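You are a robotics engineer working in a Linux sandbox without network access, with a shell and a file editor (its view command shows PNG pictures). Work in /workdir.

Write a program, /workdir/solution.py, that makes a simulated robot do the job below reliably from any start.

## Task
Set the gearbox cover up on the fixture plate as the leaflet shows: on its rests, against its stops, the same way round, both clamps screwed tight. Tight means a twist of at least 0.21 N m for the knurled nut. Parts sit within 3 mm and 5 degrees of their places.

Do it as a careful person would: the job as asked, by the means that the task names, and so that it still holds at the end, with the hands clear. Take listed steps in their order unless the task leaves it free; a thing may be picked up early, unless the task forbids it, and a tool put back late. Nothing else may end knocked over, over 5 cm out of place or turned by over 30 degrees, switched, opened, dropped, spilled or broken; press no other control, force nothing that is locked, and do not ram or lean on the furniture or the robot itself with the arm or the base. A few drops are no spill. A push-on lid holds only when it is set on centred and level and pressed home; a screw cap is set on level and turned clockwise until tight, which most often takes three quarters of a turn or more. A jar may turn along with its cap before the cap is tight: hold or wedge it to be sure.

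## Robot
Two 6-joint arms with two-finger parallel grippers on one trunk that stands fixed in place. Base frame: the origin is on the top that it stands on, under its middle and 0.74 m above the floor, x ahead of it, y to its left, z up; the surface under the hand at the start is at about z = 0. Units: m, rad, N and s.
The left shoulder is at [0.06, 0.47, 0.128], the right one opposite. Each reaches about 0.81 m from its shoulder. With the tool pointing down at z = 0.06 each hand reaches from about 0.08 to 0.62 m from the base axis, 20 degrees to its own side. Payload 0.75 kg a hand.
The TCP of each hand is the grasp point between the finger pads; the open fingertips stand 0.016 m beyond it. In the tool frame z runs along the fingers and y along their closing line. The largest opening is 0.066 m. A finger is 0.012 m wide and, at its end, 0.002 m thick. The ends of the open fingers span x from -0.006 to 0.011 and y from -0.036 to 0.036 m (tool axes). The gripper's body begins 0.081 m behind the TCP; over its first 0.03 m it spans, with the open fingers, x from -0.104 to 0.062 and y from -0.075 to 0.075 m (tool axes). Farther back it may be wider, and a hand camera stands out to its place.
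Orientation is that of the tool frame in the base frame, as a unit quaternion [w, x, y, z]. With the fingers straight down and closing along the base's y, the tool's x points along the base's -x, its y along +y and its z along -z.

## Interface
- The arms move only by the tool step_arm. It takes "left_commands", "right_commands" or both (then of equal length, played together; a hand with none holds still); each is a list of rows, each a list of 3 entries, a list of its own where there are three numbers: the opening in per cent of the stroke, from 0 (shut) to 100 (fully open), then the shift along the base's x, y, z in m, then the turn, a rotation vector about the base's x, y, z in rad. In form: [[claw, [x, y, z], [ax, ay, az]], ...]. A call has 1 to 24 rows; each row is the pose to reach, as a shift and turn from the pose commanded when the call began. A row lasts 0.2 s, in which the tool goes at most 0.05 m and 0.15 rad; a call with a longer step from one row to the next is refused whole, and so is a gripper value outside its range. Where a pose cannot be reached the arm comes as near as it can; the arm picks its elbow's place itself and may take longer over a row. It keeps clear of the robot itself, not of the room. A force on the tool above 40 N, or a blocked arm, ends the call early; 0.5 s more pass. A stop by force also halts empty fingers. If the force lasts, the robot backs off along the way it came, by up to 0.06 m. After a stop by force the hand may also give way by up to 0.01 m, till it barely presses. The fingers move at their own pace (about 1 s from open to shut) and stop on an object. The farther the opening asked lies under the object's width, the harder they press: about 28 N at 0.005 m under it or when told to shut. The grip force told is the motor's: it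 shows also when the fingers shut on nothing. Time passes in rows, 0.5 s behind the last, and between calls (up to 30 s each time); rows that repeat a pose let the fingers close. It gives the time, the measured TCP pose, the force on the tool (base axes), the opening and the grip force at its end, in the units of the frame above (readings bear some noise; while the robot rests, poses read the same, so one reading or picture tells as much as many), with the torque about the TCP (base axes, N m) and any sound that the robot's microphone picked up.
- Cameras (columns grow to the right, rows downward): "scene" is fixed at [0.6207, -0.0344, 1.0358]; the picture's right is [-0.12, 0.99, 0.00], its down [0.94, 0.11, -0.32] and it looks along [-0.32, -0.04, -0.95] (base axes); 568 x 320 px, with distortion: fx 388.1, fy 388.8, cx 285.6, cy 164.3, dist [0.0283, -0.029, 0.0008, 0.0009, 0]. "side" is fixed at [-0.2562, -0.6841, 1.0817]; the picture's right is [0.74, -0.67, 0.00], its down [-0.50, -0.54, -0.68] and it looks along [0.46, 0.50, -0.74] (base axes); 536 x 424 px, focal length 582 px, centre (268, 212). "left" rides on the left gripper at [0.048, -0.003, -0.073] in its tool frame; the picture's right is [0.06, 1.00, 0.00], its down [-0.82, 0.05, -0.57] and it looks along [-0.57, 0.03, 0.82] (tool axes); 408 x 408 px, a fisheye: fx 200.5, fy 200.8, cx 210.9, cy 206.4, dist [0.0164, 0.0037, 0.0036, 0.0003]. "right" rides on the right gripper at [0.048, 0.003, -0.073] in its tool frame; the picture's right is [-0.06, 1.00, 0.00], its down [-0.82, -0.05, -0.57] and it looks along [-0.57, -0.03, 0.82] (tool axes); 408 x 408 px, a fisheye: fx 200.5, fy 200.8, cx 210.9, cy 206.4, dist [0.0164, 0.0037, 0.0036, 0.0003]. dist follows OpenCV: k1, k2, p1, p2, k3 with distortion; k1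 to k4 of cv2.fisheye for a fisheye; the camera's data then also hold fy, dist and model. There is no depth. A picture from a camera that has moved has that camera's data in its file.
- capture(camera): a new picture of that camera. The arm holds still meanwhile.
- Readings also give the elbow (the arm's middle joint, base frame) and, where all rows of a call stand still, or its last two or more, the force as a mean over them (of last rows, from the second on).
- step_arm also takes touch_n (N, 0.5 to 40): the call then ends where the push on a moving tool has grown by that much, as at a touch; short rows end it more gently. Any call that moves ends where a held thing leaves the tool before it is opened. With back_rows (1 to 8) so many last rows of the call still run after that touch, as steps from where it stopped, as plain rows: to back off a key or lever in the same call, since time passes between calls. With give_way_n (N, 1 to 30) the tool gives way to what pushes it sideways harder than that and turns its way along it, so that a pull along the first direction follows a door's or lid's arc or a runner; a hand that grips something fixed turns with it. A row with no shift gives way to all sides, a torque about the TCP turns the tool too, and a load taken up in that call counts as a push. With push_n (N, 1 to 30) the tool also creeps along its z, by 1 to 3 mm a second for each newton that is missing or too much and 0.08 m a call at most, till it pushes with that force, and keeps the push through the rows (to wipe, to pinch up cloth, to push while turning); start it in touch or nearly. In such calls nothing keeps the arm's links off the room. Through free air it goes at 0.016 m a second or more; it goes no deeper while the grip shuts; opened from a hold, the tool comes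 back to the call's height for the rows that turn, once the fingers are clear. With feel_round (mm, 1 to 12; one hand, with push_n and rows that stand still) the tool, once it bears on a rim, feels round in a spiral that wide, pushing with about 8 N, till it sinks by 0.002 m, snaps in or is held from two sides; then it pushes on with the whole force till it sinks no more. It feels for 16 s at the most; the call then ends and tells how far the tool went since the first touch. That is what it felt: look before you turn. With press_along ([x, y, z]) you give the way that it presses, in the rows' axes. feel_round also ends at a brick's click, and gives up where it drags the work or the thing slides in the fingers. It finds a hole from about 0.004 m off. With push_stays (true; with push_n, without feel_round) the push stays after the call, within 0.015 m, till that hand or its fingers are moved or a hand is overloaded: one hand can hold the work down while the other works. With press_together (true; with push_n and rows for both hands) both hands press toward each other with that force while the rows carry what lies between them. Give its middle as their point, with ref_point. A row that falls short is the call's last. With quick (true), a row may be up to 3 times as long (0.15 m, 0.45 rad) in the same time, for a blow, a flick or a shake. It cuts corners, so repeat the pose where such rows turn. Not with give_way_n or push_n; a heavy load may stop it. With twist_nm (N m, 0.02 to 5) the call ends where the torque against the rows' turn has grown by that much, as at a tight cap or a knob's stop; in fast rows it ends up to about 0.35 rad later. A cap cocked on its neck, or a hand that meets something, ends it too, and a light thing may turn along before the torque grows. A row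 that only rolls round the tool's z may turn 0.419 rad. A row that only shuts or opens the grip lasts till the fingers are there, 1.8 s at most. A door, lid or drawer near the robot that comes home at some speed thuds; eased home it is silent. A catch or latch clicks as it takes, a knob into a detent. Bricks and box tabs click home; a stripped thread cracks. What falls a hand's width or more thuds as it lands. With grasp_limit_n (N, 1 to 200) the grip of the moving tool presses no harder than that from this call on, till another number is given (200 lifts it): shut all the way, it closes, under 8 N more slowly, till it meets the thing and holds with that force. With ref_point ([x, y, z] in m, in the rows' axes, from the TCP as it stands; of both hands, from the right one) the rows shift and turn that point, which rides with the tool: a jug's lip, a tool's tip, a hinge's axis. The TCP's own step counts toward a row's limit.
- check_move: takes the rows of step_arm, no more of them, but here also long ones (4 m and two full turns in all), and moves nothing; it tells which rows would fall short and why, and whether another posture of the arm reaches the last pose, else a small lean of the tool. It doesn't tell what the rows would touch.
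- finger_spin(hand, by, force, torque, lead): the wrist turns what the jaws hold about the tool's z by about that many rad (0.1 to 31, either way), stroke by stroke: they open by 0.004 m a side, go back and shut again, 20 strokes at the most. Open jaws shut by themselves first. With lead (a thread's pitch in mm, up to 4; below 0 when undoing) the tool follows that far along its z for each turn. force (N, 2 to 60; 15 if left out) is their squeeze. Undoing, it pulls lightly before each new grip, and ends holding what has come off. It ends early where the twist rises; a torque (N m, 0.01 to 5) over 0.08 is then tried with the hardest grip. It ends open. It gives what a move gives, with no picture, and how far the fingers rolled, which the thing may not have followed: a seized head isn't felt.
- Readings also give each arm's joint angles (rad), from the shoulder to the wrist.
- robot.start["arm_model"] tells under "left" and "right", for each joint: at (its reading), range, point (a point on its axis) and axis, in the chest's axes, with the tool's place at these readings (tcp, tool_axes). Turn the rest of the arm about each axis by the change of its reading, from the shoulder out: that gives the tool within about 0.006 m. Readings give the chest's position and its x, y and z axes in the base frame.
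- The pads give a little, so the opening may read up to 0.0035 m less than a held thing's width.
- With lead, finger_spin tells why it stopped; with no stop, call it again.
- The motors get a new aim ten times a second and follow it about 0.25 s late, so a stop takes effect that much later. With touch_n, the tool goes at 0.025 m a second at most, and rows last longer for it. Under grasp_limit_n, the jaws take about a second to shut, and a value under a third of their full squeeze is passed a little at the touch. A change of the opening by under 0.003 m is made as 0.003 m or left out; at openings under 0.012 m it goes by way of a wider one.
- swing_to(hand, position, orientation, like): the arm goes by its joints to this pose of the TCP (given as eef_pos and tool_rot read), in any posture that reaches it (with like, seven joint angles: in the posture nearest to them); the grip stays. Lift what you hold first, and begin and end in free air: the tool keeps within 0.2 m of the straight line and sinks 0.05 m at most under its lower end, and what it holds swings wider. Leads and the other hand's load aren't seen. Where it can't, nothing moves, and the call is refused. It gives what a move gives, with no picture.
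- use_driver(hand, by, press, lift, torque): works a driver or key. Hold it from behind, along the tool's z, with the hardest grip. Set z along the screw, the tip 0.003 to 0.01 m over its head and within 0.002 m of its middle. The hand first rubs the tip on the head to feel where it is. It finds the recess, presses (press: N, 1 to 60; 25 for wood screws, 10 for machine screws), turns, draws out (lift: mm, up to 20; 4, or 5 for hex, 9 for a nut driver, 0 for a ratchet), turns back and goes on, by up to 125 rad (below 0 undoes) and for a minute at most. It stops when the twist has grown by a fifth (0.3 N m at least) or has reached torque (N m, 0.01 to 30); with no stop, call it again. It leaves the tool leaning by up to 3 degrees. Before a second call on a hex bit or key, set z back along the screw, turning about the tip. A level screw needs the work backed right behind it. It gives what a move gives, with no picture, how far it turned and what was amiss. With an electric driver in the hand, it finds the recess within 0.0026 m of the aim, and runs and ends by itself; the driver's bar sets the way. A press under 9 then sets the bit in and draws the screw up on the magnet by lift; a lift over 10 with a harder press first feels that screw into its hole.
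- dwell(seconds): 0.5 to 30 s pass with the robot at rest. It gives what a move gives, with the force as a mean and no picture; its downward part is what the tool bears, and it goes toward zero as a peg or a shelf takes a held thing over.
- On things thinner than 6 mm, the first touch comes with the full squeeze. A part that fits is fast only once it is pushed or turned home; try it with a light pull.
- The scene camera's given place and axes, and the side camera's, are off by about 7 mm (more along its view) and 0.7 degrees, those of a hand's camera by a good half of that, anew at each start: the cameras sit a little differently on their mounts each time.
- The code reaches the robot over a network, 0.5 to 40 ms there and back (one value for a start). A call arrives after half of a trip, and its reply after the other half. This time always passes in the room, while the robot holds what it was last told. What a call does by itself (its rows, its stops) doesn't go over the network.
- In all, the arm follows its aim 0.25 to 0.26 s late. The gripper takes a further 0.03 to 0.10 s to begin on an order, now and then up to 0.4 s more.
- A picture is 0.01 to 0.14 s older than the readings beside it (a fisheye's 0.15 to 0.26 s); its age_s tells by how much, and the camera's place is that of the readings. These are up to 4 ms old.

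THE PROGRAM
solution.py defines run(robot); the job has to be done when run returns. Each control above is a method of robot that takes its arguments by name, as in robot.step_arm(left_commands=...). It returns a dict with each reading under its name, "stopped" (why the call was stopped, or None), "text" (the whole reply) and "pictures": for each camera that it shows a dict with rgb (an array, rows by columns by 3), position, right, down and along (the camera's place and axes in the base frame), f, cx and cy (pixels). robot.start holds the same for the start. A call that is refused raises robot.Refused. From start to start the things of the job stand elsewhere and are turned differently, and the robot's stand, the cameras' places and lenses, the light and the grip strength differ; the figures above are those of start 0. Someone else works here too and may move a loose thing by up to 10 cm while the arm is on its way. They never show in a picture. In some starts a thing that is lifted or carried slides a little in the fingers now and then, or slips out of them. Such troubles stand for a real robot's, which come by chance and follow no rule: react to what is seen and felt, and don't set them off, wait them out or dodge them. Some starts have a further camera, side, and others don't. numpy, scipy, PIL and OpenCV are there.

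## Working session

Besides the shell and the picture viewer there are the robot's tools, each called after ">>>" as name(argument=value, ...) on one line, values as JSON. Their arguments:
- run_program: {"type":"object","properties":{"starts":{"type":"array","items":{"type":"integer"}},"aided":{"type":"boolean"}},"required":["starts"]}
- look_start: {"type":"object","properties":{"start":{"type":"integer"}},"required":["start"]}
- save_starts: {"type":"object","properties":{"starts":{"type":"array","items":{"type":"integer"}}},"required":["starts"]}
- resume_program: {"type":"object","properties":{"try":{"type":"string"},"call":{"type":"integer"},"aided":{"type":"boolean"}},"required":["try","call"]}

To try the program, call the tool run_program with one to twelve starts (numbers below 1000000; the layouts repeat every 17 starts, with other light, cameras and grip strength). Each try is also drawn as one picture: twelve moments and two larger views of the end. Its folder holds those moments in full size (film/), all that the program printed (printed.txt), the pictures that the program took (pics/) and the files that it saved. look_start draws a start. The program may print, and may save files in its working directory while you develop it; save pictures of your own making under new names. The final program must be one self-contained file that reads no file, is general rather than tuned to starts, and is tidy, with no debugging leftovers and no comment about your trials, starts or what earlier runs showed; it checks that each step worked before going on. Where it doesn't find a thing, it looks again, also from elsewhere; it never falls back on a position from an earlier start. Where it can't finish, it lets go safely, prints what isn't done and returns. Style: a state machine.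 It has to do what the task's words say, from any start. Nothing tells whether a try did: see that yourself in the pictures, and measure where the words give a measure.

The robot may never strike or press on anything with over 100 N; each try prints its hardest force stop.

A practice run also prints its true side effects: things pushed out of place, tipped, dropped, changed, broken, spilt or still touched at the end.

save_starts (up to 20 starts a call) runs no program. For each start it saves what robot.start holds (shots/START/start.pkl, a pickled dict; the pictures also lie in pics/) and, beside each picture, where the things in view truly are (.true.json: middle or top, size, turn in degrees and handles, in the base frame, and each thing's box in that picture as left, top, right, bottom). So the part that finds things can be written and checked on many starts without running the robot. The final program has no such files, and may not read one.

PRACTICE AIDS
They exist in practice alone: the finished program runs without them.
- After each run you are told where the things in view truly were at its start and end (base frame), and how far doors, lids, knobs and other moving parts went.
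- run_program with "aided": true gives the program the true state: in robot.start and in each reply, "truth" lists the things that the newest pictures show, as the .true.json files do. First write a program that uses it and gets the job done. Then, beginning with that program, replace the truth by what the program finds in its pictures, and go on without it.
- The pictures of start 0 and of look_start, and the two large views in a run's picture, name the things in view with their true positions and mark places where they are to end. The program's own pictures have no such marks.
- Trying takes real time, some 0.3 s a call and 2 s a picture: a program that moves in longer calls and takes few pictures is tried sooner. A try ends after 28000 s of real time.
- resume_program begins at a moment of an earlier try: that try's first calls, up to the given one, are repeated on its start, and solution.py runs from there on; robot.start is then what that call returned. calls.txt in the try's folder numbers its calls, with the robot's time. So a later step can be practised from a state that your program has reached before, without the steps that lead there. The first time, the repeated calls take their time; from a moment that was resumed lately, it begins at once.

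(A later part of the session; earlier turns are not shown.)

```bash
cd /workdir && cat src/i_job.py | head -420
```

```text
# ----------------------------------------------------------------------------------------------
# The job
# ----------------------------------------------------------------------------------------------

WORK_AREA = ((0.08, 0.72), (-0.6, 0.52))
SURVEY_POINTS = {"left": [(0.25, 0.3), (0.42, 0.33), (0.53, 0.22), (0.46, 0.08), (0.33, 0.17), (0.25, 0.05)],
                 "right": [(0.27, -0.28), (0.31, -0.45), (0.48, -0.42), (0.48, -0.22), (0.45, -0.05), (0.28, -0.12)]}
SURVEY_YAWS = np.array([-50, 60, 0, -20, 110, -100]) * DEG
REST_HEIGHT, CLAMP_HEIGHT = 16 * MM, 42 * MM
COVER_SEAT = np.array([-1.0, 1.0]) * MM     # the cover's middle on the plate when it touches the stops
COVER_CLEARANCE = np.array([3.0, -3.5]) * MM   # from there to where it is let down
BEARING_TORQUE = 0.14   # tells that a nut has met its clamp
TIGHT_TORQUE = 0.33     # the 0.21 N m asked for, the wrist's own friction and a margin
ROLL = 2.7              # the last joint's swing to either side in a stroke
NUT_OPENING = 39 * MM
# How far a load may be from where it is supposed, along and about: the pads, their closing line, the vertical.
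JUST_TAKEN = np.r_[1.5 * MM, 1.5 * MM, 0.05 * MM, 0.02 * DEG, 0.3 * DEG, 0.3 * DEG]
CARRIED = np.r_[0.25 * MM, 0.25 * MM, 0.6 * MM, 0.02 * DEG, 0.5 * DEG, 0.1 * DEG]
MOST_FAILURES = 5   # to put one load somewhere
MOST_STROKES = 18
MOST_SETBACKS = 30


class State(Enum):
    CALIBRATE = auto()
    SURVEY = auto()
    CHOOSE = auto()
    INSPECT = auto()
    PICK = auto()
    CARRY = auto()
    HAND_OVER = auto()
    PUT = auto()
    LAY_DOWN = auto()
    TIGHTEN = auto()
    CHECK = auto()
    RECOVER = auto()
    FINISH = auto()
    DONE = auto()


@dataclass(eq=False)
class Site(Thing):
    """A place of the leaflet, and the part that is fitted there."""
    name: str = ""
    part: Thing = None
    done: bool = False

    def holds(self, part):
        """Whether a part is here; a nut may still be anywhere on the thread."""
        height = np.clip(part.pose[2, 3] - self.pose[2, 3], 0, THREAD_LENGTH * (self.kind is NUT))
        return self.matches(Thing(part.kind, shift(-EZ * height) @ part.pose))


@dataclass
class Load:
    """A part in a hand."""
    arm: Arm
    kind: Kind
    grasp: Grasp
    failures: int = 0

    @property
    def held(self):
        return abs(self.arm.width - self.grasp.width + 1.5 * MM) < 3.5 * MM

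    @property
    def part(self):
        return Thing(self.kind, self.arm.pose @ inv(self.grasp.pose))


def leaflet_sites(plate):
    """The sites in the order in which the leaflet fills them."""
    def at_holes(kind, names, height=0.0):
        return [Site(kind, plate @ shift(hole(name) + height * EZ), name=f"{kind.name} at {name}") for name in names]

    return (at_holes(REST, REST_HOLES) + at_holes(STOP, STOP_HOLES)
            + [Site(COVER, plate @ shift(*COVER_SEAT, REST_HEIGHT), name="cover")]
            + at_holes(CLAMP, STUD_HOLES) + at_holes(NUT, STUD_HOLES, CLAMP_HEIGHT))


def centred(part, tool):
    """A part as shutting fingers leave it: midway between them and square to them."""
    local = inv(tool) @ part.pose @ shift(part.kind.middle)
    if part.kind.round:
        swing = np.cross(local[:3, 2], unit(local[:3, 2] * [1, 0, 1]))
    else:
        across = local[:3, np.argmax(np.abs(local[1, :3]))]
        swing = np.cross(across * np.sign(across[1]), EY)
    return tool @ displaced(local, np.r_[0, -local[1, 3] * (abs(local[1, 3]) < 6 * MM), 0, swing]) @ shift(-part.kind.middle)


class Job:
    """The state machine. Each state is the method of that name, which returns the next state."""

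    def __init__(self, robot):
        self.link = Link(robot)
        self.arms = [Arm(self.link, "left"), Arm(self.link, "right")]
        self.world = World(self.arms)
        self.site = self.part = self.way = self.load = None
        self.surveys = self.misses = self.setbacks = 0
        self.state = State.CALIBRATE

    def run(self):
        while self.state is not State.DONE:
            self.step()

    def step(self):
        try:
            self.state = getattr(self, self.state.name.lower())()
        except Setback as setback:
            print(f"{self.state.name}: {setback}")
            self.setbacks += 1
            self.state = State.DONE if self.state is State.FINISH else State.RECOVER
        if self.setbacks >= MOST_SETBACKS and self.state is not State.DONE:
            self.state = State.FINISH

    # Moving and looking

    def tips(self, arm):
        """The points of an arm's fingers and of its load, in the tool frame."""
        if self.load is None or self.load.arm is not arm:
            return finger_points(arm.opening)
        load = self.load
        return np.vstack([finger_points(load.grasp.width), carried(inv(load.grasp.pose), load.kind.skin)])

    def travel(self, arm, goal):
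        arm.go(route(arm, goal, self.world.obstacles(arm), self.tips(arm)))

    def park(self, arm):
        goal = shift(0.24, arm.side * 0.36, 0.2) @ lowered(-arm.side * 0.5)
        if norm(arm.pose[:3, 3] - goal[:3, 3]) > 0.03:
            self.travel(arm, goal)

    def take_turn(self, arm):
        """Get the other arm out of this one's way."""
        self.park(self.arms[self.arms[0] is arm])

    def vantages(self, arm, point, distance):
        """Tool poses for a look at a point, with the cost of each."""
        solids, found = self.world.obstacles(arm), []
        for yaw, pitch in itertools.product(np.arange(-180, 180, 20) * DEG, (0, -15 * DEG, 15 * DEG)):
            pose = vantage(arm, lowered(yaw, pitch), point, distance)
            if arm.strain(pose) < 1.2 and hand_gap(solids, pose, finger_points(STROKE)) > 12 * MM:
                found.append((arm.strain(pose) + abs(pitch), pose))
        return found

    def look_round(self, arm, point, count):
        """Close views of a point from several sides."""
        arm.opening = STROKE
        for distance in (0.14, 0.17, 0.21, 0.26):
            found = self.vantages(arm, point, distance)
            if len(found) >= 4:
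                break
        found.sort(key=lambda entry: entry[0] + 0.3 * norm(difference(arm.pose, entry[1])[3:]))
        chosen = spread(found, lambda one, other: min(1.4, norm(one[1][:3, 0] - other[1][:3, 0])) - one[0], count)
        views = []
        for _, pose in chosen:
            self.travel(arm, pose)
            views.append(arm.look())
        return views

    def measure_load(self, freedom):
        """Check that the load is still held, and find how it sits in the fingers. Returns the view."""
        load = self.load
        if not load.held:
            raise Setback(f"the {load.kind.name} is no longer in the fingers")
        view, part = load.arm.look(), load.part
        across = unit(view.tool[:3, 1] * [1, 1, 0])
        axes = np.column_stack([np.cross(across, EZ), across, EZ])
        seen = refined(part, [view], freedom, axes)
        for slide in np.array([3, 6, 9]) * MM:
            slid = refined(Thing(load.kind, shift(-EZ * slide) @ part.pose), [view], freedom, axes)
            seen = slid if slid.score > seen.score + 0.1 else seen
        if seen.score > 0.15:
            load.grasp = Grasp(inv(seen.pose) @ view.tool, load.grasp.width)
        return view

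    def lift(self, arm, height):
        arm.move(shift(EZ * height) @ arm.pose, 6 * MM)

    def shut_on(self, arm, part, grasp, tool):
        """Bring open fingers round a part and shut them. Returns the load."""
        arm.settle(tool, 0.8 * MM, 6 * MM)
        arm.grip(0.0)
        load = Load(arm, part.kind, Grasp(inv(centred(part, arm.pose)) @ arm.pose, grasp.width))
        if not load.held:
            arm.grip(min(STROKE, max(arm.width, grasp.width) + 10 * MM))
            raise Setback(f"the fingers missed the {part.kind.name}")
        return load

    # States

    def calibrate(self):
        world, sightings = self.world, []
        for arm in self.arms:
            arm.relax()
            arm.adjust(np.zeros(len(BUILD_ERRORS)))
        world.plate = self.first_sight()
        for arm in self.arms[::-1]:
            self.take_turn(arm)
            tints = []
            for pose in calibration_poses(arm, world):
                self.travel(arm, pose)
                view = arm.look()
                seen = find_plate(view, world.plate)
                if seen:
                    sightings.append((arm, view, seen.pose))
                    tints.append(sample(view.tint, view.project(carried(seen.pose, seen.holes + 9 * MM * EX))))
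            if len(tints) < 6:
                raise Setback(f"the {arm.name} camera saw the plate too seldom")
            arm.cast += np.median(np.vstack(tints), axis=0)
        world.plate, misfits = calibrate(self.arms, sightings, world.plate)
        if np.median(misfits) > 3:
            raise Setback("the views of the plate do not agree")
        world.sites = leaflet_sites(world.plate)
        return State.SURVEY

    def first_sight(self):
        """The plate's rough pose, from the first view that shows it."""
        arm = self.arms[1]
        for point in (None, (0.33, -0.07), (0.3, -0.2), (0.4, -0.1), (0.28, 0.05)):
            found = self.vantages(arm, np.array([*point, PLATE_TOP]), 0.3) if point else []
            if found:
                self.take_turn(arm)
                self.travel(arm, min(found, key=lambda entry: entry[0] + abs(arm.inverse(entry[1])[5]))[1])
            seen = find_plate(arm.look())
            if seen:
                return levelled(seen.pose, PLATE_TOP)
        raise Setback("the plate was not found")

    def survey(self):
        views, swing = [], 2.4 * self.surveys
        for arm in sorted(self.arms, key=lambda arm: abs(arm.pose[1, 3])):
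            self.take_turn(arm)
            arm.opening = STROKE
            for point, yaw in zip(SURVEY_POINTS[arm.name], SURVEY_YAWS):
                aside = min(self.surveys, 3) * 0.02 * np.array([math.cos(swing), math.sin(swing), 0])
                wanted = lowered(arm.side * yaw + swing)[:3, 0]
                found = self.vantages(arm, np.array([*point, 0]) + aside, 0.23 if self.world.board else 0.26)
                if found:
                    self.travel(arm, min(found, key=lambda entry: entry[0] + 2 * norm(entry[1][:3, 0] - wanted))[1])
                    views.append(arm.look())
        self.surveys += 1
        if self.world.board is None:
            self.world.find_furniture(views)
        self.world.update(views, WORK_AREA)
        return State.CHOOSE

    def choose(self):
        """Choose the next site of the leaflet, and the part that gets there most easily."""
        self.site = self.world.next_site
        if self.site is None:
            return State.FINISH
        if self.site.part:
            return State.TIGHTEN
        options = []
        for part in self.world.loose:
            if part.kind is self.site.kind:
                planner = Planner(self.world, part)
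                way = planner.plan(planner.stances(part), self.site)
                merit = 6 * self.world.credit(part) + 5 * part.confirmed + 8 * self.world.on_plate(part)
                options.append(((way.cost if way else 50) - merit, part, way))
        if not options:
            raise Setback(f"no {self.site.kind.name} is in sight")
        _, self.part, self.way = min(options, key=lambda option: option[0])
        return State.PICK if self.part.confirmed and self.way else State.INSPECT

    def inspect(self):
        """Look at the chosen part and at its neighbours from close by."""
        world, part = self.world, self.part
        nearest = min(self.arms, key=lambda arm: norm(arm.shoulder - part.middle))
        arm = self.way.take.arm if self.way else nearest
        self.take_turn(arm)
        views = self.look_round(arm, part.middle, 3)
        world.loose.remove(part)
        seen = world.identify(part.kind, part.middle, views, 10 * MM)
        if seen and seen.score > SURE_SCORE:
            world.loose.append(seen)
        else:
            world.refuted.append(part)
        world.update(views, [(value - 0.12, value + 0.12) for value in part.middle[:2]])
        near = [other for other in world.loose if other.kind is part.kind and other.overlaps(part)]
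        if not near or near[0].score < SURE_SCORE:
            world.loose = [other for other in world.loose if other not in near]
            self.misses += 1
            if self.misses % 3 == 0:
                raise Setback(f"the {part.kind.name} is not where it seemed to be")
            return State.CHOOSE
        self.misses = 0
        self.part, planner = near[0], Planner(world, near[0])
        self.part.confirmed = True
        for site in world.sites:
            if not site.part and site.holds(self.part):
                return self.accept(self.part, site)
        self.way = planner.plan(planner.stances(self.part), self.site)
        if self.way is None:
            raise Setback(f"no hand can take the {part.kind.name} as it lies")
        return State.PICK

    def pick(self):
        part, take = self.part, self.way.take
        arm, solids = take.arm, self.world.obstacles()
        self.take_turn(arm)
        hovers = [shift(EZ * height * MM) @ take.tool for height in (30, 40, 50, 65, 80)]
        arm.opening = STROKE
        self.travel(arm, next((pose for pose in hovers if hand_gap(solids, pose, finger_points(STROKE)) > 8 * MM),
                              hovers[-1]))
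        part.confirmed = False
        seen = refined(part, [arm.look()], NEARBY)
        if seen.score < 0.6 * SURE_SCORE or norm(seen.middle - part.middle) > 3 * MM:
            return State.INSPECT
        arm.opening = take.opening
        tool = shift(seen.middle - part.middle) @ take.tool if part.kind.round else seen.pose @ take.grasp.pose
        arm.grip(take.opening)
        arm.settle(shift(EZ * 22 * MM) @ tool, 1.2 * MM)
        self.world.refuted.append(part)
        self.load = self.shut_on(arm, seen, take.grasp, tool)
        self.world.refuted.remove(part)
        self.world.loose.remove(part)
        self.measure_load(JUST_TAKEN)
        self.lift(arm, 22 * MM)
        return State.CARRY

    def carry(self):
        """With a part in the hand: plan the rest of its way."""
        load = self.load
        take = Stance(load.arm, load.grasp, load.arm.pose, 0.0, 0.0)
        self.way = Planner(self.world, load.part).plan([take], self.site, direct=load.failures < 2)
        if self.way.target is None or load.failures >= MOST_FAILURES:
            return State.LAY_DOWN
        return State.PUT if self.way.put.arm is load.arm else State.HAND_OVER

    def hand_over(self):
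        load, giver, taker, grasp = self.load, self.load.arm, self.way.put.arm, self.way.put.grasp
        here, there = Planner(self.world, load.part).meeting(giver, load.grasp, taker, grasp)
        taker.opening = STROKE
        self.travel(taker, there @ BACK_OFF)
        self.travel(giver, here)
        self.measure_load(CARRIED)
        relative = min((spin @ grasp.pose for spin in spins(load.kind, 1)),
                       key=lambda pose: norm(difference(load.part.pose @ pose, there)[3:]))
        taker.settle(load.part.pose @ relative @ shift(0, 0, -28 * MM), 1.2 * MM)
        seen = refined(load.part, [taker.look(), giver.look()], NEARBY)
        if not load.held:
            raise Setback(f"the {load.kind.name} is no longer in the fingers")
        taker.grip(grasp.width + 12 * MM)
        self.load = self.shut_on(taker, seen, grasp, seen.pose @ relative)
        giver.grip(load.grasp.width + 10 * MM)
        self.measure_load(JUST_TAKEN)
        giver.move(giver.pose @ BACK_OFF, 8 * MM)
        self.park(giver)
        return State.CARRY

    def put(self):
        world, load, target = self.world, self.load, self.way.target
        arm, kind, fitting = load.arm, load.kind, target is self.site
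        entry = kind.entry if world.on_plate(target) else 0.0
        place = self.way.put.tool @ inv(self.way.put.grasp.pose)
        if fitting and kind is COVER:
            place = place @ shift(*COVER_CLEARANCE, 0)
        self.take_turn(arm)
        hover = shift(EZ * (entry + 18 * MM)) @ place @ load.grasp.pose
        self.travel(arm, hover)
        arm.settle(hover, 2.5 * MM)
        view, plate = self.measure_load(CARRIED), world.plate
        if entry:
            world.track_plate(view)
            place = world.plate @ inv(plate) @ place
        seat = place @ load.grasp.pose
        arm.settle(shift(EZ * (entry + 5 * MM)) @ seat)
        if entry:
            seat = self.thread_in(arm, seat, entry)
        height = THREAD_LENGTH if fitting and kind is NUT else 0.0
        if self.lower(arm, seat, height - 5 * MM) > height + 5 * MM:
            raise Setback(f"the {kind.name} does not go down to its seat")
        if fitting and kind is COVER:
            self.push_home(arm, target.pose @ load.grasp.pose)
        self.part = Thing(kind, shift(EZ * height) @ target.pose if fitting else place)
        world.loose.append(self.part)
        self.let_go(self.way.put.opening)
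        return State.CHECK

    def thread_in(self, arm, seat, entry):
        """Lower the load past its entry, feeling round if it bears on the rim. Returns the seat as found."""
        kind = self.load.kind
        if self.lower(arm, seat, entry - 13 * MM) > entry - 5 * MM and kind is not COVER:
            arm.feel_round()
        offset = difference(seat, arm.pose)[:3]
        if offset[2] > entry - 4 * MM:
            raise Setback(f"the {kind.name} does not find its way in")
        return shift(offset * [1, 1, 0] * (kind is not COVER)) @ seat

    def lower(self, arm, seat, height):
        """Aim at a height over a seat; returns the height that the hand gets to."""
        stopped = arm.follow(arm.line(arm.pose, shift(EZ * height) @ seat, 2 * MM) or [], learn=False)
        if stopped or not self.load.held:
            raise Setback(f"putting the {self.load.kind.name} down was cut short: {stopped or 'it slipped'}")
        return arm.pose[2, 3] - seat[2, 3]

    def push_home(self, arm, seat):
        """Slide the cover against the two long-side stops and then against the end stop."""
        beyond = -2.5 * MM * np.sign(COVER_CLEARANCE)
        for offset in ((COVER_CLEARANCE[0], beyond[1]), beyond):
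            self.lower(arm, shift(self.world.plate[:3, :2] @ offset) @ seat, -1 * MM)

    def let_go(self, opening):
        arm = self.load.arm
        arm.relax()
        arm.grip(opening)
        self.load = None
        self.lift(arm, 30 * MM)

    def lay_down(self):
        """Lay the load on the board, from where it can be taken anew."""
        load, arm = self.load, self.load.arm
        self.setbacks += 1
        self.take_turn(arm)
        pose = Planner(self.world, load.part).roomy_spot(arm, self.tips(arm))
        self.travel(arm, shift(EZ * 20 * MM) @ pose)
        self.lower(arm, pose, -2 * MM)
```

```bash
cd /workdir && sed -n 420,570p src/i_job.py; cat src/h_plan.py
```

```text
        self.lower(arm, pose, -2 * MM)
        self.world.loose.append(Thing(load.kind, load.part.pose, SURE_SCORE))
        self.let_go(min(STROKE, load.grasp.width + 12 * MM))
        return State.CHOOSE

    def check(self):
        """See whether the part stands where it was put."""
        world, arm, part = self.world, self.way.put.arm, self.part
        if hand_gap(world.obstacles(), arm.pose, finger_points(STROKE)) > 4 * MM:
            arm.grip(STROKE)
        view = arm.look()
        world.track_plate(view)
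        seen = refined(part, [view], SETTLED)
        if not self.in_place(seen, part):
            seen = refined(part, self.look_round(arm, part.middle, 2), SETTLED)
            if not self.in_place(seen, part):
                raise Setback(f"the {seen.kind.name} is not where it was put")
        part.pose, part.score, part.confirmed = seen.pose, seen.score, True
        return self.accept(part, self.site) if self.way.target is self.site else State.CHOOSE

    def accept(self, part, site):
        self.world.loose.remove(part)
        site.part, site.done = part, part.kind is not NUT
        return State.CHOOSE

    @staticmethod
    def in_place(seen, target):
        return seen.score > LEAST_SCORE and seen.matches(target)

    def tighten(self):
        """Run a nut down in long strokes. Once it bears, draw it up till the wrist feels enough twist."""
        world, site = self.world, self.site

        def stroke_start():
            joints = arm.inverse(shift(carried(site.pose, EZ * (FINGER[0, 0] + 6 * MM))) @ DOWN)
            return arm.forward(np.r_[joints[:5], -ROLL])

        arm = min(self.arms, key=lambda arm: norm(arm.shoulder - site.middle))
        self.take_turn(arm)
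        arm.opening = NUT_OPENING
        self.travel(arm, shift(EZ * 25 * MM) @ stroke_start())
        world.track_plate(arm.look())
        arm.settle(shift(EZ * 23 * MM) @ stroke_start(), 1.5 * MM)
        world.loose.append(site.part)
        site.part, torque = None, 0.0
        for _ in range(MOST_STROKES):
            arm.settle(stroke_start(), 0.8 * MM)
            arm.grip(0.0)
            if not Load(arm, NUT, GRASPS[NUT][0]).held:
                raise Setback("the fingers missed the nut on the stud")
            torque = self.draw_up(arm) if torque >= BEARING_TORQUE else self.run_down(arm)
            arm.grip(NUT_OPENING)
            if torque >= TIGHT_TORQUE:
                break
            arm.roll(-ROLL, 0.4)
        else:
            raise Setback("the nut does not get tight")
        self.lift(arm, 35 * MM)
        nut = world.loose[-1]
        seen = refined(Thing(NUT, site.pose), self.look_round(arm, site.middle, 2), SETTLED * 3)
        if not self.in_place(seen, site):
            raise Setback("the nut has not run down onto its clamp")
        nut.pose = seen.pose
        self.accept(nut, site)
        site.done = True
        return State.CHOOSE

    @staticmethod
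    def run_down(arm):
        """A long stroke on a nut, which ends where the nut begins to bear. Returns the twist met."""
        if arm.roll(ROLL, 0.23, twist_nm=BEARING_TORQUE):
            arm.relax()
            return BEARING_TORQUE
        return 0.0

    @staticmethod
    def draw_up(arm):
        """Turn a nut on in small steps, till it is tight or the fingers slide. Returns the twist reached.

        This does without a stop on torque, after which the wrist would swing back and undo the nut.
        """
        readings, torque = [0.0], 0.0
        for angle in np.arange(0.08 - ROLL, 2 - ROLL, 0.08):
            arm.roll(angle, 0.04)
            readings.append(arm.reading("moment")[2])
            torque = max(torque, np.mean(readings[-2:]))
            if torque >= TIGHT_TORQUE or readings[-1] < torque - 0.15 or arm.width < 23.5 * MM:
                break
        return torque

    def recover(self):
        """Get the hands clear. Go on with a part that is still held; else look at everything again."""
        for arm in self.arms:
            self.withdraw(arm)
        if not self.world.sites:
            return State.CALIBRATE
        self.find_plate_again()
        if self.load is None:
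            return State.SURVEY
        self.load.failures += 1
        return State.CARRY

    def withdraw(self, arm):
        """Open a hand that has no load and back it off the other one; raise a hand that is near the table."""
        if self.load and not self.load.held:
            self.load = None
        if not (self.load and self.load.arm is arm):
            if arm.opening == 0:
                arm.relax()
                arm.grip(min(STROKE, max(arm.width, 20 * MM) + 12 * MM))
            if norm(self.arms[0].pose[:3, 3] - self.arms[1].pose[:3, 3]) < 0.08:
                arm.move(arm.pose @ BACK_OFF, 8 * MM)
        if hand_gap(self.world.obstacles(), arm.pose, self.tips(arm)) < 15 * MM:
            arm.relax()
            arm.go(arm.line(arm.pose, raised(arm, arm.pose, arm.pose[2, 3] + 30 * MM), 6 * MM))

    def find_plate_again(self):
        free = [arm for arm in self.arms if not (self.load and self.load.arm is arm)]
        arm = min(free, key=lambda arm: norm(arm.shoulder - self.world.plate[:3, 3]))
        self.take_turn(arm)
        arm.opening = STROKE
        for _, pose in sorted(self.vantages(arm, self.world.plate[:3, 3], 0.22), key=lambda entry: entry[0])[:9:3]:
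            self.travel(arm, pose)
            seen = find_plate(arm.look(), self.world.plate)
            if seen:
                self.world.move_plate(seen.pose)
                return

    def finish(self):
        for name in [site.name for site in self.world.sites if not site.done] if self.world.sites else ["anything"]:
            print(f"Not done: {name}")
        for arm in self.arms:
            self.withdraw(arm)
        if self.load:
            self.lay_down()
        for arm in self.arms:
            self.park(arm)
        return State.DONE


def run(robot):
    Job(robot).run()
# ----------------------------------------------------------------------------------------------
# Planning: which hand takes a part how, and by which way the part gets to its site
# ----------------------------------------------------------------------------------------------

STEEPEST_TILT = 48 * DEG   # of a hand that works near the table
HANDOVER_COST, STAGING_COST, LAYING_COST = 2.5, 2.0, 12.0
TILT_COST = 12   # per square radian, of a hand that fits a part: pressing bends a tilted wrist
MEETING_PLACES = [np.array([0.3, 0.0, height]) for height in (0.13, 0.17, 0.21, 0.25)]
BACK_OFF = shift(0, 0, -70 * MM)   # from a meeting of the hands, in the tool frame


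@dataclass(eq=False)
class Grasp:
    pose: np.ndarray   # of the tool, in the part's frame
    width: float

    @property
    def slant(self):
        return angle_between(self.pose[:3, 2], -EZ)


def pinches(point, width, depth, pitches, yaws=(0,), roll=0, off_centre=1.5):
    """Grasps on a point of a part, which the fingertips pass by a depth (millimetres and degrees)."""
    contact = np.array([off_centre * MM, 0, FINGER[0, 0] - depth * MM])
    return [Grasp(shift(np.array(point) * MM) @ lowered(yaw * DEG, pitch * DEG, roll * DEG) @ shift(-contact),
                  width * MM) for yaw in yaws for pitch in pitches]


FROM_ABOVE = (0, 8, -8, 16, -16, 30, -30)
FROM_THE_SIDE = (60, -60, 90, -90, 120, -120, 180)
BY_THE_PEG = pinches((0, 0, -8), 6, 4.5, (105, -105, 120, -120)) + pinches((0, 0, -6), 6, 4, (180,))
GRASPS = {
    REST: pinches((0, 0, 10), 16, 6, FROM_ABOVE) + BY_THE_PEG + pinches((0, 0, 8), 16, 4.5, FROM_THE_SIDE),
    STOP: pinches((0, 0, 19), 19, 8, FROM_ABOVE) + BY_THE_PEG + pinches((0, 0, 16), 19, 5, FROM_THE_SIDE),
    COVER: pinches((2, 0, 11), 55, 7, FROM_ABOVE, (0, 180)),
    CLAMP: (pinches((0, -10, 38), 18, 7, (0, 15, -15), (90, 270))
            + pinches((0, 20, 38), 8, 6, (-15, 0, 15), (90, 270), roll=90)
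            + pinches((0, -25, 8), 18, 5, (180, 160, -160), (90, 270))),
    NUT: (pinches((0, 0, 10), 28, 5, FROM_ABOVE + (45, -45), off_centre=0)
          + pinches((0, 0, 10), 28, 4.5, (90, -90, 105, -105, 150, -150, 180))),
}


@dataclass
class Stance:
    """A hand at a part."""
    arm: Arm
    grasp: Grasp
    tool: np.ndarray
    opening: float   # of the fingers before they shut, or after they let go
    cost: float


@dataclass
class Way:
    """One trip of a part. Where the two stances belong to different arms, it is handed over.
    With no target, it is only laid down where it is easier to get at."""
    take: Stance
    put: Stance
    target: Thing
    cost: float


def spins(kind, step):
    """The turns about its z that leave a part as it is."""
    return [turn(EZ * angle * DEG) for angle in range(0, 360, step if kind.round else 360)]


@cache
def pairings(kind, give, take):
    """Poses of a taking hand, in the frame of a giving one, in which the hands keep clear of each other."""
    def fingers(grasp):
        return np.vstack([finger_points(grasp.width + room * MM) for room in (0, 7, 14)])

    tips, whole = cKDTree(fingers(give)), cKDTree(np.vstack([fingers(give), BODY_POINTS]))
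    poses = [inv(give.pose) @ spin @ take.pose for spin in spins(kind, 90)]
    return [pose for pose in poses if angle_between(pose[:3, 2], EZ) > 70 * DEG
            and tips.query(carried(pose, fingers(take)))[0].min() > 3.5 * MM
            and whole.query(carried(pose, BODY_POINTS))[0].min() > 20 * MM]


class Planner:
    """Finds the cheapest way for one part, in the world as it is now."""

    def __init__(self, world, part):
        self.world, self.part, self.kind = world, part, part.kind
        self.solids = world.obstacles(without=[part])
        self.stance = cache(self.best_stance)

    def best_stance(self, place, arm, grasp):
        """The easiest way for an arm to have a grasp on the part at a place, if there is one."""
        pose = along_axis(place.pose[:3, 2], place.pose[:3, 3]) if self.kind.round else place.pose
        options = []
        for spin in spins(self.kind, 15):
            tool = pose @ spin @ grasp.pose
            tilt, twisted = angle_between(tool[:3, 2], -EZ), abs(tool[2, 1])
            if tilt < STEEPEST_TILT and (twisted < 0.1 or not self.kind.round):
                effort = arm.strain(tool) + 0.5 * arm.strain(shift(EZ * 40 * MM) @ tool)
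                options.append((effort + 1.5 * tilt ** 2 + 0.02 * arm.inverse(tool)[5] ** 2, tool))
        best = None
        for effort, tool in sorted(options, key=lambda option: option[0]):
            if effort > (best.cost if best else 4.0):
                break
            for room, penalty in ((14 * MM, 0.0), (8 * MM, 0.8)):
                opening = min(STROKE, grasp.width + room)
                tips = np.vstack([finger_points(opening), finger_points(grasp.width)])
                clear = min(hand_gap(self.solids, shift(EZ * height * MM) @ tool, tips) for height in (4, 14, 28))
                cost = effort + penalty + (max(0.0, 6.5 * MM - clear) / (2 * MM)) ** 2
                if (clear > 1.5 * MM and (best is None or cost < best.cost)
                        and hand_gap(self.solids, tool, tips) > 0.5 * MM):
                    best = Stance(arm, grasp, tool, opening, cost)
        return best

    def stances(self, place):
        found = (self.stance(place, arm, grasp) for arm in self.world.arms for grasp in GRASPS[self.kind])
        return [stance for stance in found if stance]

    def best_way(self, takes, target, final, handing=True):
        """The cheapest trip to a target that begins with one of some stances, if there is one."""
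        ways = []
        for take in takes:
            puts = [self.stance(target, take.arm, take.grasp)]
            if handing and take.grasp.slant > 70 * DEG:
                puts += [put for put in self.stances(target)
                         if put.arm is not take.arm and pairings(self.kind, take.grasp, put.grasp)]
            for put in puts:
                if put and not (final and self.kind is NUT and put.grasp.slant > 6 * DEG):
                    ways.append(Way(take, put, target, take.cost + put.cost + HANDOVER_COST * (put.arm is not take.arm)
                                    + TILT_COST * put.grasp.slant ** 2 * self.world.on_plate(target)))
        return min(ways, key=lambda way: way.cost, default=None)

    def stages(self):
        """Free places where the part can be put down upright, those that suit both arms first."""
        world, kind = self.world, self.kind
        if kind in (REST, STOP):
            poses = [world.plate @ shift(hole(name)) for name in SPARE_HOLES]
            outline = kind.skin[kind.skin[:, 2] >= 0]
        else:
            board = world.board.solids[0]
            yaws = [0] if kind.round else np.arange(0, 360, 30) * DEG
            poses = [shift(spot) @ turn(EZ * yaw) for spot in world.board_spots() for yaw in yaws]
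            poses = [pose for pose in poses
                     if board.distance(carried(pose, kind.skin * [1, 1, 0])).max() < (15 if kind is COVER else 1) * MM]
            outline = kind.skin * [1, 1, 0]
        poses.sort(key=lambda pose: max(norm(pose[:2, 3] - arm.shoulder[:2]) for arm in world.arms))
        free = (pose for pose in poses if gap(self.solids, carried(pose, outline + EZ * 9 * MM)) > 8 * MM)
        return [Thing(kind, pose) for pose in itertools.islice(free, 150 if kind is COVER else 10)]

    def plan(self, takes, site, direct=True):
        """The first trip of the part toward its site: right there, or to a stage for a new grasp."""
        best = self.best_way(takes, site, True) if direct else None
        if best is None or best.cost > STAGING_COST + best.take.cost:
            for stage in self.stages():
                first = self.best_way(takes, stage, False)
                onward = first and self.best_way(self.stances(stage), site, True, handing=False)
                if onward:
                    first.cost += onward.cost + STAGING_COST
                    best = first if best is None or first.cost < best.cost else best
                    if first.cost < first.take.cost + STAGING_COST + 0.7:
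                        break
        ways = [Way(take, None, None, take.cost + LAYING_COST) for take in takes]
        return best or min(ways, key=lambda way: way.cost, default=None)

    def roomy_spot(self, arm, tips):
        """A tool pose that rests the points of a hand and its load on a roomy spot of the board."""
        attitude = arm.pose if angle_between(arm.pose[:3, 2], -EZ) < STEEPEST_TILT else DOWN
        standing = [solid for solid in self.solids if solid.pose[2, 3] > BOARD_TOP]
        options = []
        for spot, yaw in itertools.product(self.world.board_spots(), range(0, 360, 45)):
            pose = turn(EZ * yaw * DEG) @ attitude
            pose[:3, 3] = spot - EZ * (tips @ pose[2, :3]).min()
            if arm.strain(pose) < 1:
                inside = -(np.abs(carried(inv(self.world.board.pose), spot)) - BOARD.solids[0].half)[:2].max()
                room = min(hand_gap(standing, pose, tips), inside, 30 * MM)
                options.append((arm.strain(pose) + 2 * norm(spot - MEETING_PLACES[0]) - 100 * room, room, pose))
        _, room, pose = min(options, key=lambda option: option[0], default=(0, 0, None))
        if room < 3 * MM:
            raise Setback(f"there is no room for the {self.kind.name} on the board")
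        return pose

    def meeting(self, giver, give, taker, take):
        """The poses of the two hands for a handover."""
        angles = np.arange(-90, 91, 30) * DEG
        turns = [lowered(yaw * DEG, pitch, roll) for yaw in range(0, 360, 30) for pitch in angles for roll in angles]
        options = []
        for place, orientation in itertools.product(MEETING_PLACES, turns):
            here = shift(place) @ orientation
            effort = giver.strain(here) + 5 * place[2]
            for there in (here @ pairing for pairing in pairings(self.kind, give, take) if effort < 3):
                comfort = sum(0.03 * (arm.inverse(pose)[[3, 5]] ** 2).sum()
                              for arm, pose in ((giver, here), (taker, there)))
                options.append((effort + taker.strain(there) + comfort, here, there))
        for effort, here, there in sorted(options, key=lambda option: option[0]):
            if effort < 6 and all(arm.strain(pose @ BACK_OFF) < 1.5 and self.apart(arm, pose)
                                  and hand_gap(self.solids, pose, finger_points(STROKE)) > 20 * MM
                                  for arm, pose in ((giver, here), (taker, there))):
                return here, there
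        raise Setback("the hands find no way to meet")

    @staticmethod
    def apart(arm, pose):
        """Whether an arm's wrist stays on its own side."""
        return arm.side * (pose[1, 3] - pose[1, 2] * HAND_LENGTH) > 0.04
```

```bash
cd /workdir && cat src/g_world.py src/e_parts.py
```

```text
# ----------------------------------------------------------------------------------------------
# What is known of the table, and ways round it
# ----------------------------------------------------------------------------------------------

TABLE = box((-1000, 2000), (-2000, 2000), (-100, 0))
STANDS = [cylinder(110, (0, 30)), cylinder(50, (0, 1100))] + [   # of the scene camera and of the arms
    cylinder(diameter, (0, height), (60, y)) for diameter, height in ((205, 25), (130, 190)) for y in (-470, 470)]
UNSURVEYED = [box((150, 700), (-520, 420), (0, 100)), box((500, 700), (-300, 230), (0, 280))]
HOLDER_PLACE, LEAFLET_PLACE = np.array([[60, -230, 12], [171, 25, 0]]) * MM   # roughly, from the board's middle
LEAFLET_STAND = box((0, 110), (-212, 212), (0, 294)).placed(LEAFLET_LEAN)
FINGER_ROOM = box((-25, 27), (-62, 62), (-81, 17))
CRUISE = 66 * MM   # fingers and load travel at least this high, above any loose part
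# Scores of a match that is worth a close look, that is believed after one, and that needs none.
LEAST_SCORE, SURE_SCORE, GOOD_SCORE = 0.3, 0.43, 0.62
DOWN = turn(EY * math.pi)


def lowered(yaw, pitch=0.0, roll=0.0):
    """The tool pointing down; with a positive pitch, the fingers swing away from the camera's side."""
    return turn(EZ * yaw) @ turn(-EY * pitch) @ turn(EX * roll) @ DOWN


class World:
    """The plate, the furniture and the parts, as they were last seen."""

    def __init__(self, arms):
        self.arms = arms
        self.plate = None
        self.board = self.holder = None
        self.furniture = list(UNSURVEYED)
        self.sites, self.loose = [], []
        self.refuted = []   # supposed parts that a close look did not confirm

    @property
    def fitted(self):
        return [site.part for site in self.sites if site.part]

    @property
    def parts(self):
        return self.loose + self.fitted

    @property
    def next_site(self):
        return next((site for site in self.sites if not site.done), None)

    def on_plate(self, thing):
        return bool((np.abs(carried(inv(self.plate), thing.middle)[:2]) < PLATE_HALF).all())

    def move_plate(self, pose):
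        """Take a new pose of the plate; what is on it goes along."""
        pose = levelled(pose, PLATE_TOP)
        for thing in filter(self.on_plate, self.sites + self.parts):
            thing.pose = pose @ inv(self.plate) @ thing.pose
        self.plate = pose

    def track_plate(self, view):
        """Follow the plate, which stands loose, by the holes that a view shows."""
        for offset in sorted(grid((-8 * MM, 9 * MM), (-8 * MM, 9 * MM), 4 * MM).reshape(-1, 3), key=norm):
            seen = measure_plate(view, shift(offset) @ self.plate, CLOSELY, 6)
            if seen:
                self.move_plate(seen.pose)
                return

    def obstacles(self, arm=None, without=()):
        """Everything that an arm's hand must not meet."""
        solids = [TABLE] + STANDS + self.furniture
        if self.plate is not None:
            solids += Thing(PLATE, self.plate).solids
        solids += [solid for part in self.parts if part not in without for solid in part.solids]
        for other in self.arms:
            if arm is not None and other is not arm:
                solids += [solid.placed(other.pose) for solid in HAND_BODY + [FINGER_ROOM]]
        return solids

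    def floors(self, place):
        """The heights that a part near a place may rest on."""
        heights = []
        for slab in (Thing(PLATE, self.plate), self.holder, self.board):
            body = slab.solids[0]
            off = (np.abs(carried(inv(body.pose), place)) - body.half)[:2].max()
            if off < 12 * MM:
                heights.append(body.pose[2, 3] + body.half[2])
            if off < -12 * MM:
                return heights
        return heights + [0.0]

    def board_spots(self):
        return carried(self.board.pose, grid((-0.14, 0.15), (-0.32, 0.33), 0.02, BOARD_TOP).reshape(-1, 3))

    def find_furniture(self, views):
        ground = grid((0.0, 0.8), (-0.65, 0.65), 4 * MM, BOARD_TOP)
        contrast = colour_map(views, "wood", ground) - colour_map(views, "blue", ground)
        cover = cv2.blur(contrast, tuple(np.round(BOARD.solids[0].half[:2] / (2 * MM)).astype(int).tolist()))
        guess = shift(ground.reshape(-1, 3)[cover.argmax()] * [1, 1, 0])

        def found(kind, poses, radius):
            fits = [thing for thing in matches(kind, poses, views, radius, 2 * MM, 2) if thing.score > 0.25]
            if not fits:
                raise Setback(f"the {kind.name} was not found")
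            return Thing(kind, max(fits, key=lambda thing: thing.score).pose)

        board = found(BOARD, [guess @ turn(EZ * k * DEG) for k in range(-4, 5)], 16 * MM)
        board.pose = levelled(board.pose, 0)
        holder = found(HOLDER, [board.pose @ shift(HOLDER_PLACE)], 30 * MM)
        leaflet = found(LEAFLET, [board.pose @ shift(LEAFLET_PLACE)], 80 * MM)
        self.board, self.holder = board, holder
        self.furniture = board.solids + holder.solids + [LEAFLET_STAND.placed(leaflet.pose)]

    def identify(self, kind, place, views, radius=8 * MM):
        """The part of a kind that the views show near a place, if any."""
        views = best_views(views, place)
        fits = matches(kind, resting_poses(kind, place, self.floors(place)), views, radius)
        seats = [Thing(kind, pose) for pose in self.seats(kind)]
        fits += [refined(seat, views, SETTLED) for seat in seats if norm((seat.middle - place)[:2]) < 2 * radius]
        fits = [part for part in fits if part.score > LEAST_SCORE
                and gap(self.furniture + STANDS, part.solids[0].skin(6 * MM)) > -4 * MM]
        return max(fits, key=lambda part: self.credit(part) + 0.08 * any(map(part.matches, seats)), default=None)

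    def seats(self, kind):
        """The free places of the fixture that take a kind of part."""
        poses = [site.pose for site in self.sites if site.kind is kind and not site.part]
        if kind in (REST, STOP):
            return [self.plate @ shift(hole(name)) for name in SPARE_HOLES] + poses
        return [shift(EZ * THREAD_LENGTH * k / 3) @ pose for pose in poses for k in range(4 if kind is NUT else 1)]

    def credit(self, part):
        """How much to believe in a part: less far from the board, and as one was sought in vain."""
        return (part.score - 1.2 * self.board.solids[0].distance(part.middle)
                - 0.12 * sum(part.matches(other, 6 * MM, 25 * DEG) for other in self.refuted))

    def find_parts(self, kind, views, known, region):
        """The parts of a kind that the views show in a region, besides the known parts."""
        found, tried, spots = [], 0, colour_spots(kind, views, region)
        if self.next_site and self.next_site.kind is kind:
            spots.insert(0, (self.next_site.middle, 1.0))
        for spot, clearness in spots:
            sure = sum(part.kind is kind and part.score > GOOD_SCORE for part in known + found)
            if tried > kind.count + 9 or (sure >= kind.count and clearness < 0.45):
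                break
            taken = [solid for part in known + found for solid in part.solids] + self.furniture[-1:] + STANDS
            if gap(taken + (self.board.solids[1:] if kind is NUT else []), spot[None]) < 2 * MM:
                continue
            tried += 1
            part = self.identify(kind, spot, views)
            if part is not None and not any(part.overlaps(other) for other in known):
                rivals = [other for other in found if part.overlaps(other)]
                if all(part.score > other.score for other in rivals):
                    found = [other for other in found if other not in rivals] + [part]
        return found

    def gone(self, part, views):
        """Whether views with a clear sight of a part's place show that it is no longer there."""
        others = [solid for other in self.parts if other is not part for solid in other.solids]
        clear = [view for view in best_views(views, part.middle)
                 if gap(others, np.linspace(part.middle, view.pose[:3, 3], 40)) > 4 * MM]
        return len(clear) > 0 and colour_share(part, clear) < 0.12

    def update(self, views, region):
        """Bring the loose parts in a region (ranges of x and y) up to date with some views."""
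        def inside(part):
            return all(low < value < high for value, (low, high) in zip(part.middle, region))

        self.loose = [part for part in self.loose if not (inside(part) and self.gone(part, views))]
        known = self.fitted + [part for part in self.loose if not inside(part)]
        for part in filter(inside, self.loose):
            seen = refined(part, best_views(views, part.middle), STANDING if part.tilt < 2 * DEG else LYING)
            if seen.score > GOOD_SCORE:
                part.pose, part.score = seen.pose, seen.score
                known.append(part)
        for kind in PART_KINDS:
            wanted = kind.count - sum(part.kind is kind for part in self.fitted)
            found = self.find_parts(kind, views, known, region) if wanted else []
            old = [part for part in self.loose if part.kind is kind and not any(map(part.overlaps, found))]
            best = sorted(found + old, key=self.credit, reverse=True)[:wanted]
            self.loose = [part for part in self.loose if part.kind is not kind] + best
            known += [part for part in best if part.score > SURE_SCORE and part not in known]


def gap(solids, points, limit=0.05):
    """The least distance between points and solids, as far as it is under a limit."""
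    middle = points.mean(0)
    radius = norm(points - middle, axis=1).max()
    near = [solid for solid in solids if solid.distance(middle) < radius + limit]
    return min([limit] + [solid.distance(points).min() for solid in near])


def hand_gap(solids, pose, tips):
    """The room around a hand; tips are the points of its fingers and of what they hold."""
    return min(gap(solids, carried(pose, tips)), gap(solids, carried(pose, BODY_POINTS)) - 5 * MM)


def raised(arm, pose, height):
    """A pose lifted to a height, and drawn toward the shoulder if that would stretch the arm."""
    rise = max(0.0, height - pose[2, 3])
    wrist = pose[:3, 3] - pose[:3, 2] * HAND_LENGTH - arm.shoulder
    reach = math.sqrt(max(max(norm(wrist), 0.55) ** 2 - (wrist[2] + rise) ** 2, 0.01))
    pull = min(1.0, reach / norm(wrist[:2])) - 1
    return shift(wrist[0] * pull, wrist[1] * pull, rise) @ pose


def route(arm, goal, solids, tips):
    """The lowest roomy way from where the arm is to a pose, else the roomiest one, as joint values."""
    start = arm.pose
    margin = min(15 * MM, hand_gap(solids, start, tips) - MM, hand_gap(solids, goal, tips) - MM)
    best, most = None, min(margin - MM, 4 * MM)
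    floors = [CRUISE - (tips @ pose[2, :3]).min() for pose in (start, goal)]
    for height in np.r_[0, max(start[2, 3], goal[2, 3], *floors) + np.array([0, 15, 30, 50, 80, 120, 170]) * MM]:
        first, second = raised(arm, start, max(height, floors[0])), raised(arm, goal, max(height, floors[1]))
        up, down = arm.line(start, first), arm.line(second, goal)
        if up is None or down is None:
            continue
        begin, end = arm.inverse(first), arm.inverse(second)
        count = math.ceil(max(np.abs(end - begin) / [0.05, 0.05, 0.07, 0.1, 0.1, 0.12]) + 1e-6)
        path = up + list(np.linspace(begin, end, count + 1)[1:]) + down
        room = min(hand_gap(solids, arm.forward(joints), tips) for joints in path)
        if room > most + 0.5 * MM:
            best, most = path, room
        if room >= margin:
            return path
    return best


def vantage(arm, orientation, point, distance, above=10 * DEG):
    """The tool pose from which the camera sees a point a little off its axis, clear of the fingers."""
    sight = carried(arm.mount, np.array([0, -math.sin(above), math.cos(above)]) * distance)
    return shift(point) @ orientation @ shift(-sight)


def spread(entries, distance, count):
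    """Choose entries that lie far apart, beginning with the first."""
    chosen = entries[:1]
    while len(chosen) < min(count, len(entries)):
        chosen.append(max(entries, key=lambda entry: min(distance(entry, other) for other in chosen)))
    return chosen


SIGHTING_SCATTER = np.array([0.35 * MM] * 3 + [0.12 * DEG] * 3)


def calibration_poses(arm, world, count=10):
    """Views of the plate that together tell the most about an arm that is not yet calibrated."""
    solids, tips, size = world.obstacles(arm), finger_points(STROKE), len(BUILD_ERRORS)
    poses = [vantage(arm, lowered(yaw * DEG, pitch * DEG, roll * DEG), world.plate[:3, 3], distance)
             for yaw, pitch, roll, distance
             in itertools.product(range(0, 360, 30), (-45, -15, 15), (-30, 0, 30), (0.18, 0.3))]
    postures = [arm.inverse(pose) for pose in poses if arm.strain(pose) < 0.7 and hand_gap(solids, pose, tips) > 0.025]
    local = [inv(arm.forward(joints) @ arm.mount) @ world.plate for joints in postures]
    slopes = np.zeros((len(postures), 6, size))
    for k, step in enumerate(0.05 * np.eye(size)):
        arm.adjust(step)
        slopes[..., k] = [difference(world.plate, arm.forward(joints) @ arm.mount @ seen) / SIGHTING_SCATTER / 0.05
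                          for joints, seen in zip(postures, local)]
    arm.adjust(np.zeros(size))
    gains, known, chosen = slopes.transpose(0, 2, 1) @ slopes, np.eye(size), []
    for _ in range(count):
        best = np.argmax(np.linalg.slogdet(known + gains)[1])
        known, gains[best] = known + gains[best], 0
        chosen.append(postures[best])
    return [arm.forward(joints) for joints in sorted(chosen, key=lambda joints: joints[5])]


def calibrate(arms, sightings, plate):
    """Fit the arms' calibrations to sightings (arm, view, plate's pose) of the plate.

    Returns the plate's pose and the misfit of each sighting in standard deviations.
    """
    seen = [(arm, view.joints, inv(view.pose) @ pose) for arm, view, pose in sightings]

    def misfits(vector):
        for arm, calibration in zip(arms, vector[3:].reshape(len(arms), -1)):
            arm.adjust(calibration)
        pose = plate @ shift(*vector[:2] * MM, 0) @ turn(EZ * vector[2] * DEG)
        return pose, np.array([difference(pose, arm.forward(joints) @ arm.mount @ local) / SIGHTING_SCATTER
                               for arm, joints, local in seen])

    fit = least_squares(lambda vector: np.r_[misfits(vector)[1].ravel(), vector[3:]],
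                        np.zeros(3 + len(BUILD_ERRORS) * len(arms)), loss="soft_l1", f_scale=2.0, max_nfev=40)
    pose, errors = misfits(fit.x)
    return pose, np.sqrt((errors ** 2).mean(1))


# ----------------------------------------------------------------------------------------------
# The things on the table. Each part's z points up when it is fitted. A pin's frame lies under its
# head, that of all else in the underside; cover and clamps are fitted with the plate's axes.
# ----------------------------------------------------------------------------------------------

@dataclass(eq=False)
class Kind:
    name: str
    colour: str
    solids: list                                # the main body comes first
    marks: list = field(default_factory=list)   # further edges that show: holes and spots
    spacing: float = 2.5 * MM                   # of the points in its outline
    count: int = 1
    entry: float = 0.0                          # how high over its seat it meets what guides it there

    @cached_property
    def skin(self):
        return np.vstack([solid.skin(2 * self.spacing) for solid in self.solids])

    @property
    def round(self):
        return self.solids[0].round

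    @property
    def middle(self):
        return self.solids[0].pose[:3, 3]


def circle(diameter, z, at=(0, 0)):
    return cylinder(diameter, (z, z), at)


PEG = 10 * MM
REST = Kind("rest", "brass", [cylinder(15.5, (0, 16)), cylinder(6, (-10, 0))], count=3, entry=PEG)
STOP = Kind("stop", "red", [cylinder(18.2, (0, 32)), cylinder(6, (-10, 0))], count=3, entry=PEG)
COVER = Kind("cover", "grey", [box((-64.7, 64.7), (-27, 27), (0, 18)), cylinder(31, (18, 26), at=(17, 0))],
             [circle(19, 26, at=(17, 0))] + [circle(6, 18, at=(x, y)) for x in (-58.5, 58.5) for y in (-21, 21)],
             spacing=4 * MM, entry=45 * MM)
CLAMP = Kind("clamp", "blue", [box((-9, 9), (-29.5, 26), (34, 42)), box((-9, 9), (-29.5, -20), (0, 34))],
             [circle(9, 42)], spacing=3 * MM, count=2, entry=27 * MM)
NUT = Kind("nut", "steel", [cylinder(27.2, (5, 15)), cylinder(14, (0, 5))], [circle(9, 15), circle(9, 0)],
           count=2, entry=19 * MM)
THREAD_LENGTH = 7.5 * MM   # a nut drops over the stud's plain tip to this height over its seat
PART_KINDS = (COVER, CLAMP, STOP, REST, NUT)   # the easiest to recognise come first

BOARD = Kind("board", "wood", [box((-160, 160), (-350, 350), (0, 12))]
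             + [cylinder(18, (12, 23), at=(x, y)) for x in (-45, 20) for y in (175, 230, 285)], spacing=8 * MM)
HOLDER = Kind("clamp holder", "grey", [box((-40, 40), (-65, 65), (0, 8))]
              + [cylinder(6, (8, 48), at=(0, y)) for y in (-40, 40)]
              + [box((12, 26), (y - 9, y + 9), (8, 42)) for y in (-40, 40)], spacing=5 * MM)
LEAFLET_LEAN = turn(EY * 28 * DEG)
LEAFLET = Kind("leaflet", "grey", [box((0, 1), (-210, 210), (0, 292)).placed(LEAFLET_LEAN)], spacing=10 * MM)
PLATE = Kind("plate", "grey", [box((-122, 122), (-84, 84), (-22, 0))]
             + [cylinder(7, (0, 61), hole(name)[:2] / MM) for name in STUD_HOLES])


@dataclass(eq=False)
class Thing:
    kind: Kind
    pose: np.ndarray
    score: float = 0.0        # how well it matched the pictures
    confirmed: bool = False   # by a look from close by

    @property
    def middle(self):
        return carried(self.pose, self.kind.middle)

    @property
    def tilt(self):
        return angle_between(self.pose[:3, 2], EZ)

    @property
    def solids(self):
        return [solid.placed(self.pose) for solid in self.kind.solids]

    def matches(self, other, distance=2.5 * MM, angle=4 * DEG):
        """Whether two things are alike, and in the same place and attitude."""
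        turned = (angle_between(self.pose[:3, 2], other.pose[:3, 2]) if self.kind.round
                  else norm(difference(self.pose, other.pose)[3:]))
        return self.kind is other.kind and norm(self.middle - other.middle) < distance and turned < angle

    def overlaps(self, other):
        return min(self.solids[0].distance(other.middle), other.solids[0].distance(self.middle)) < 3 * MM
```

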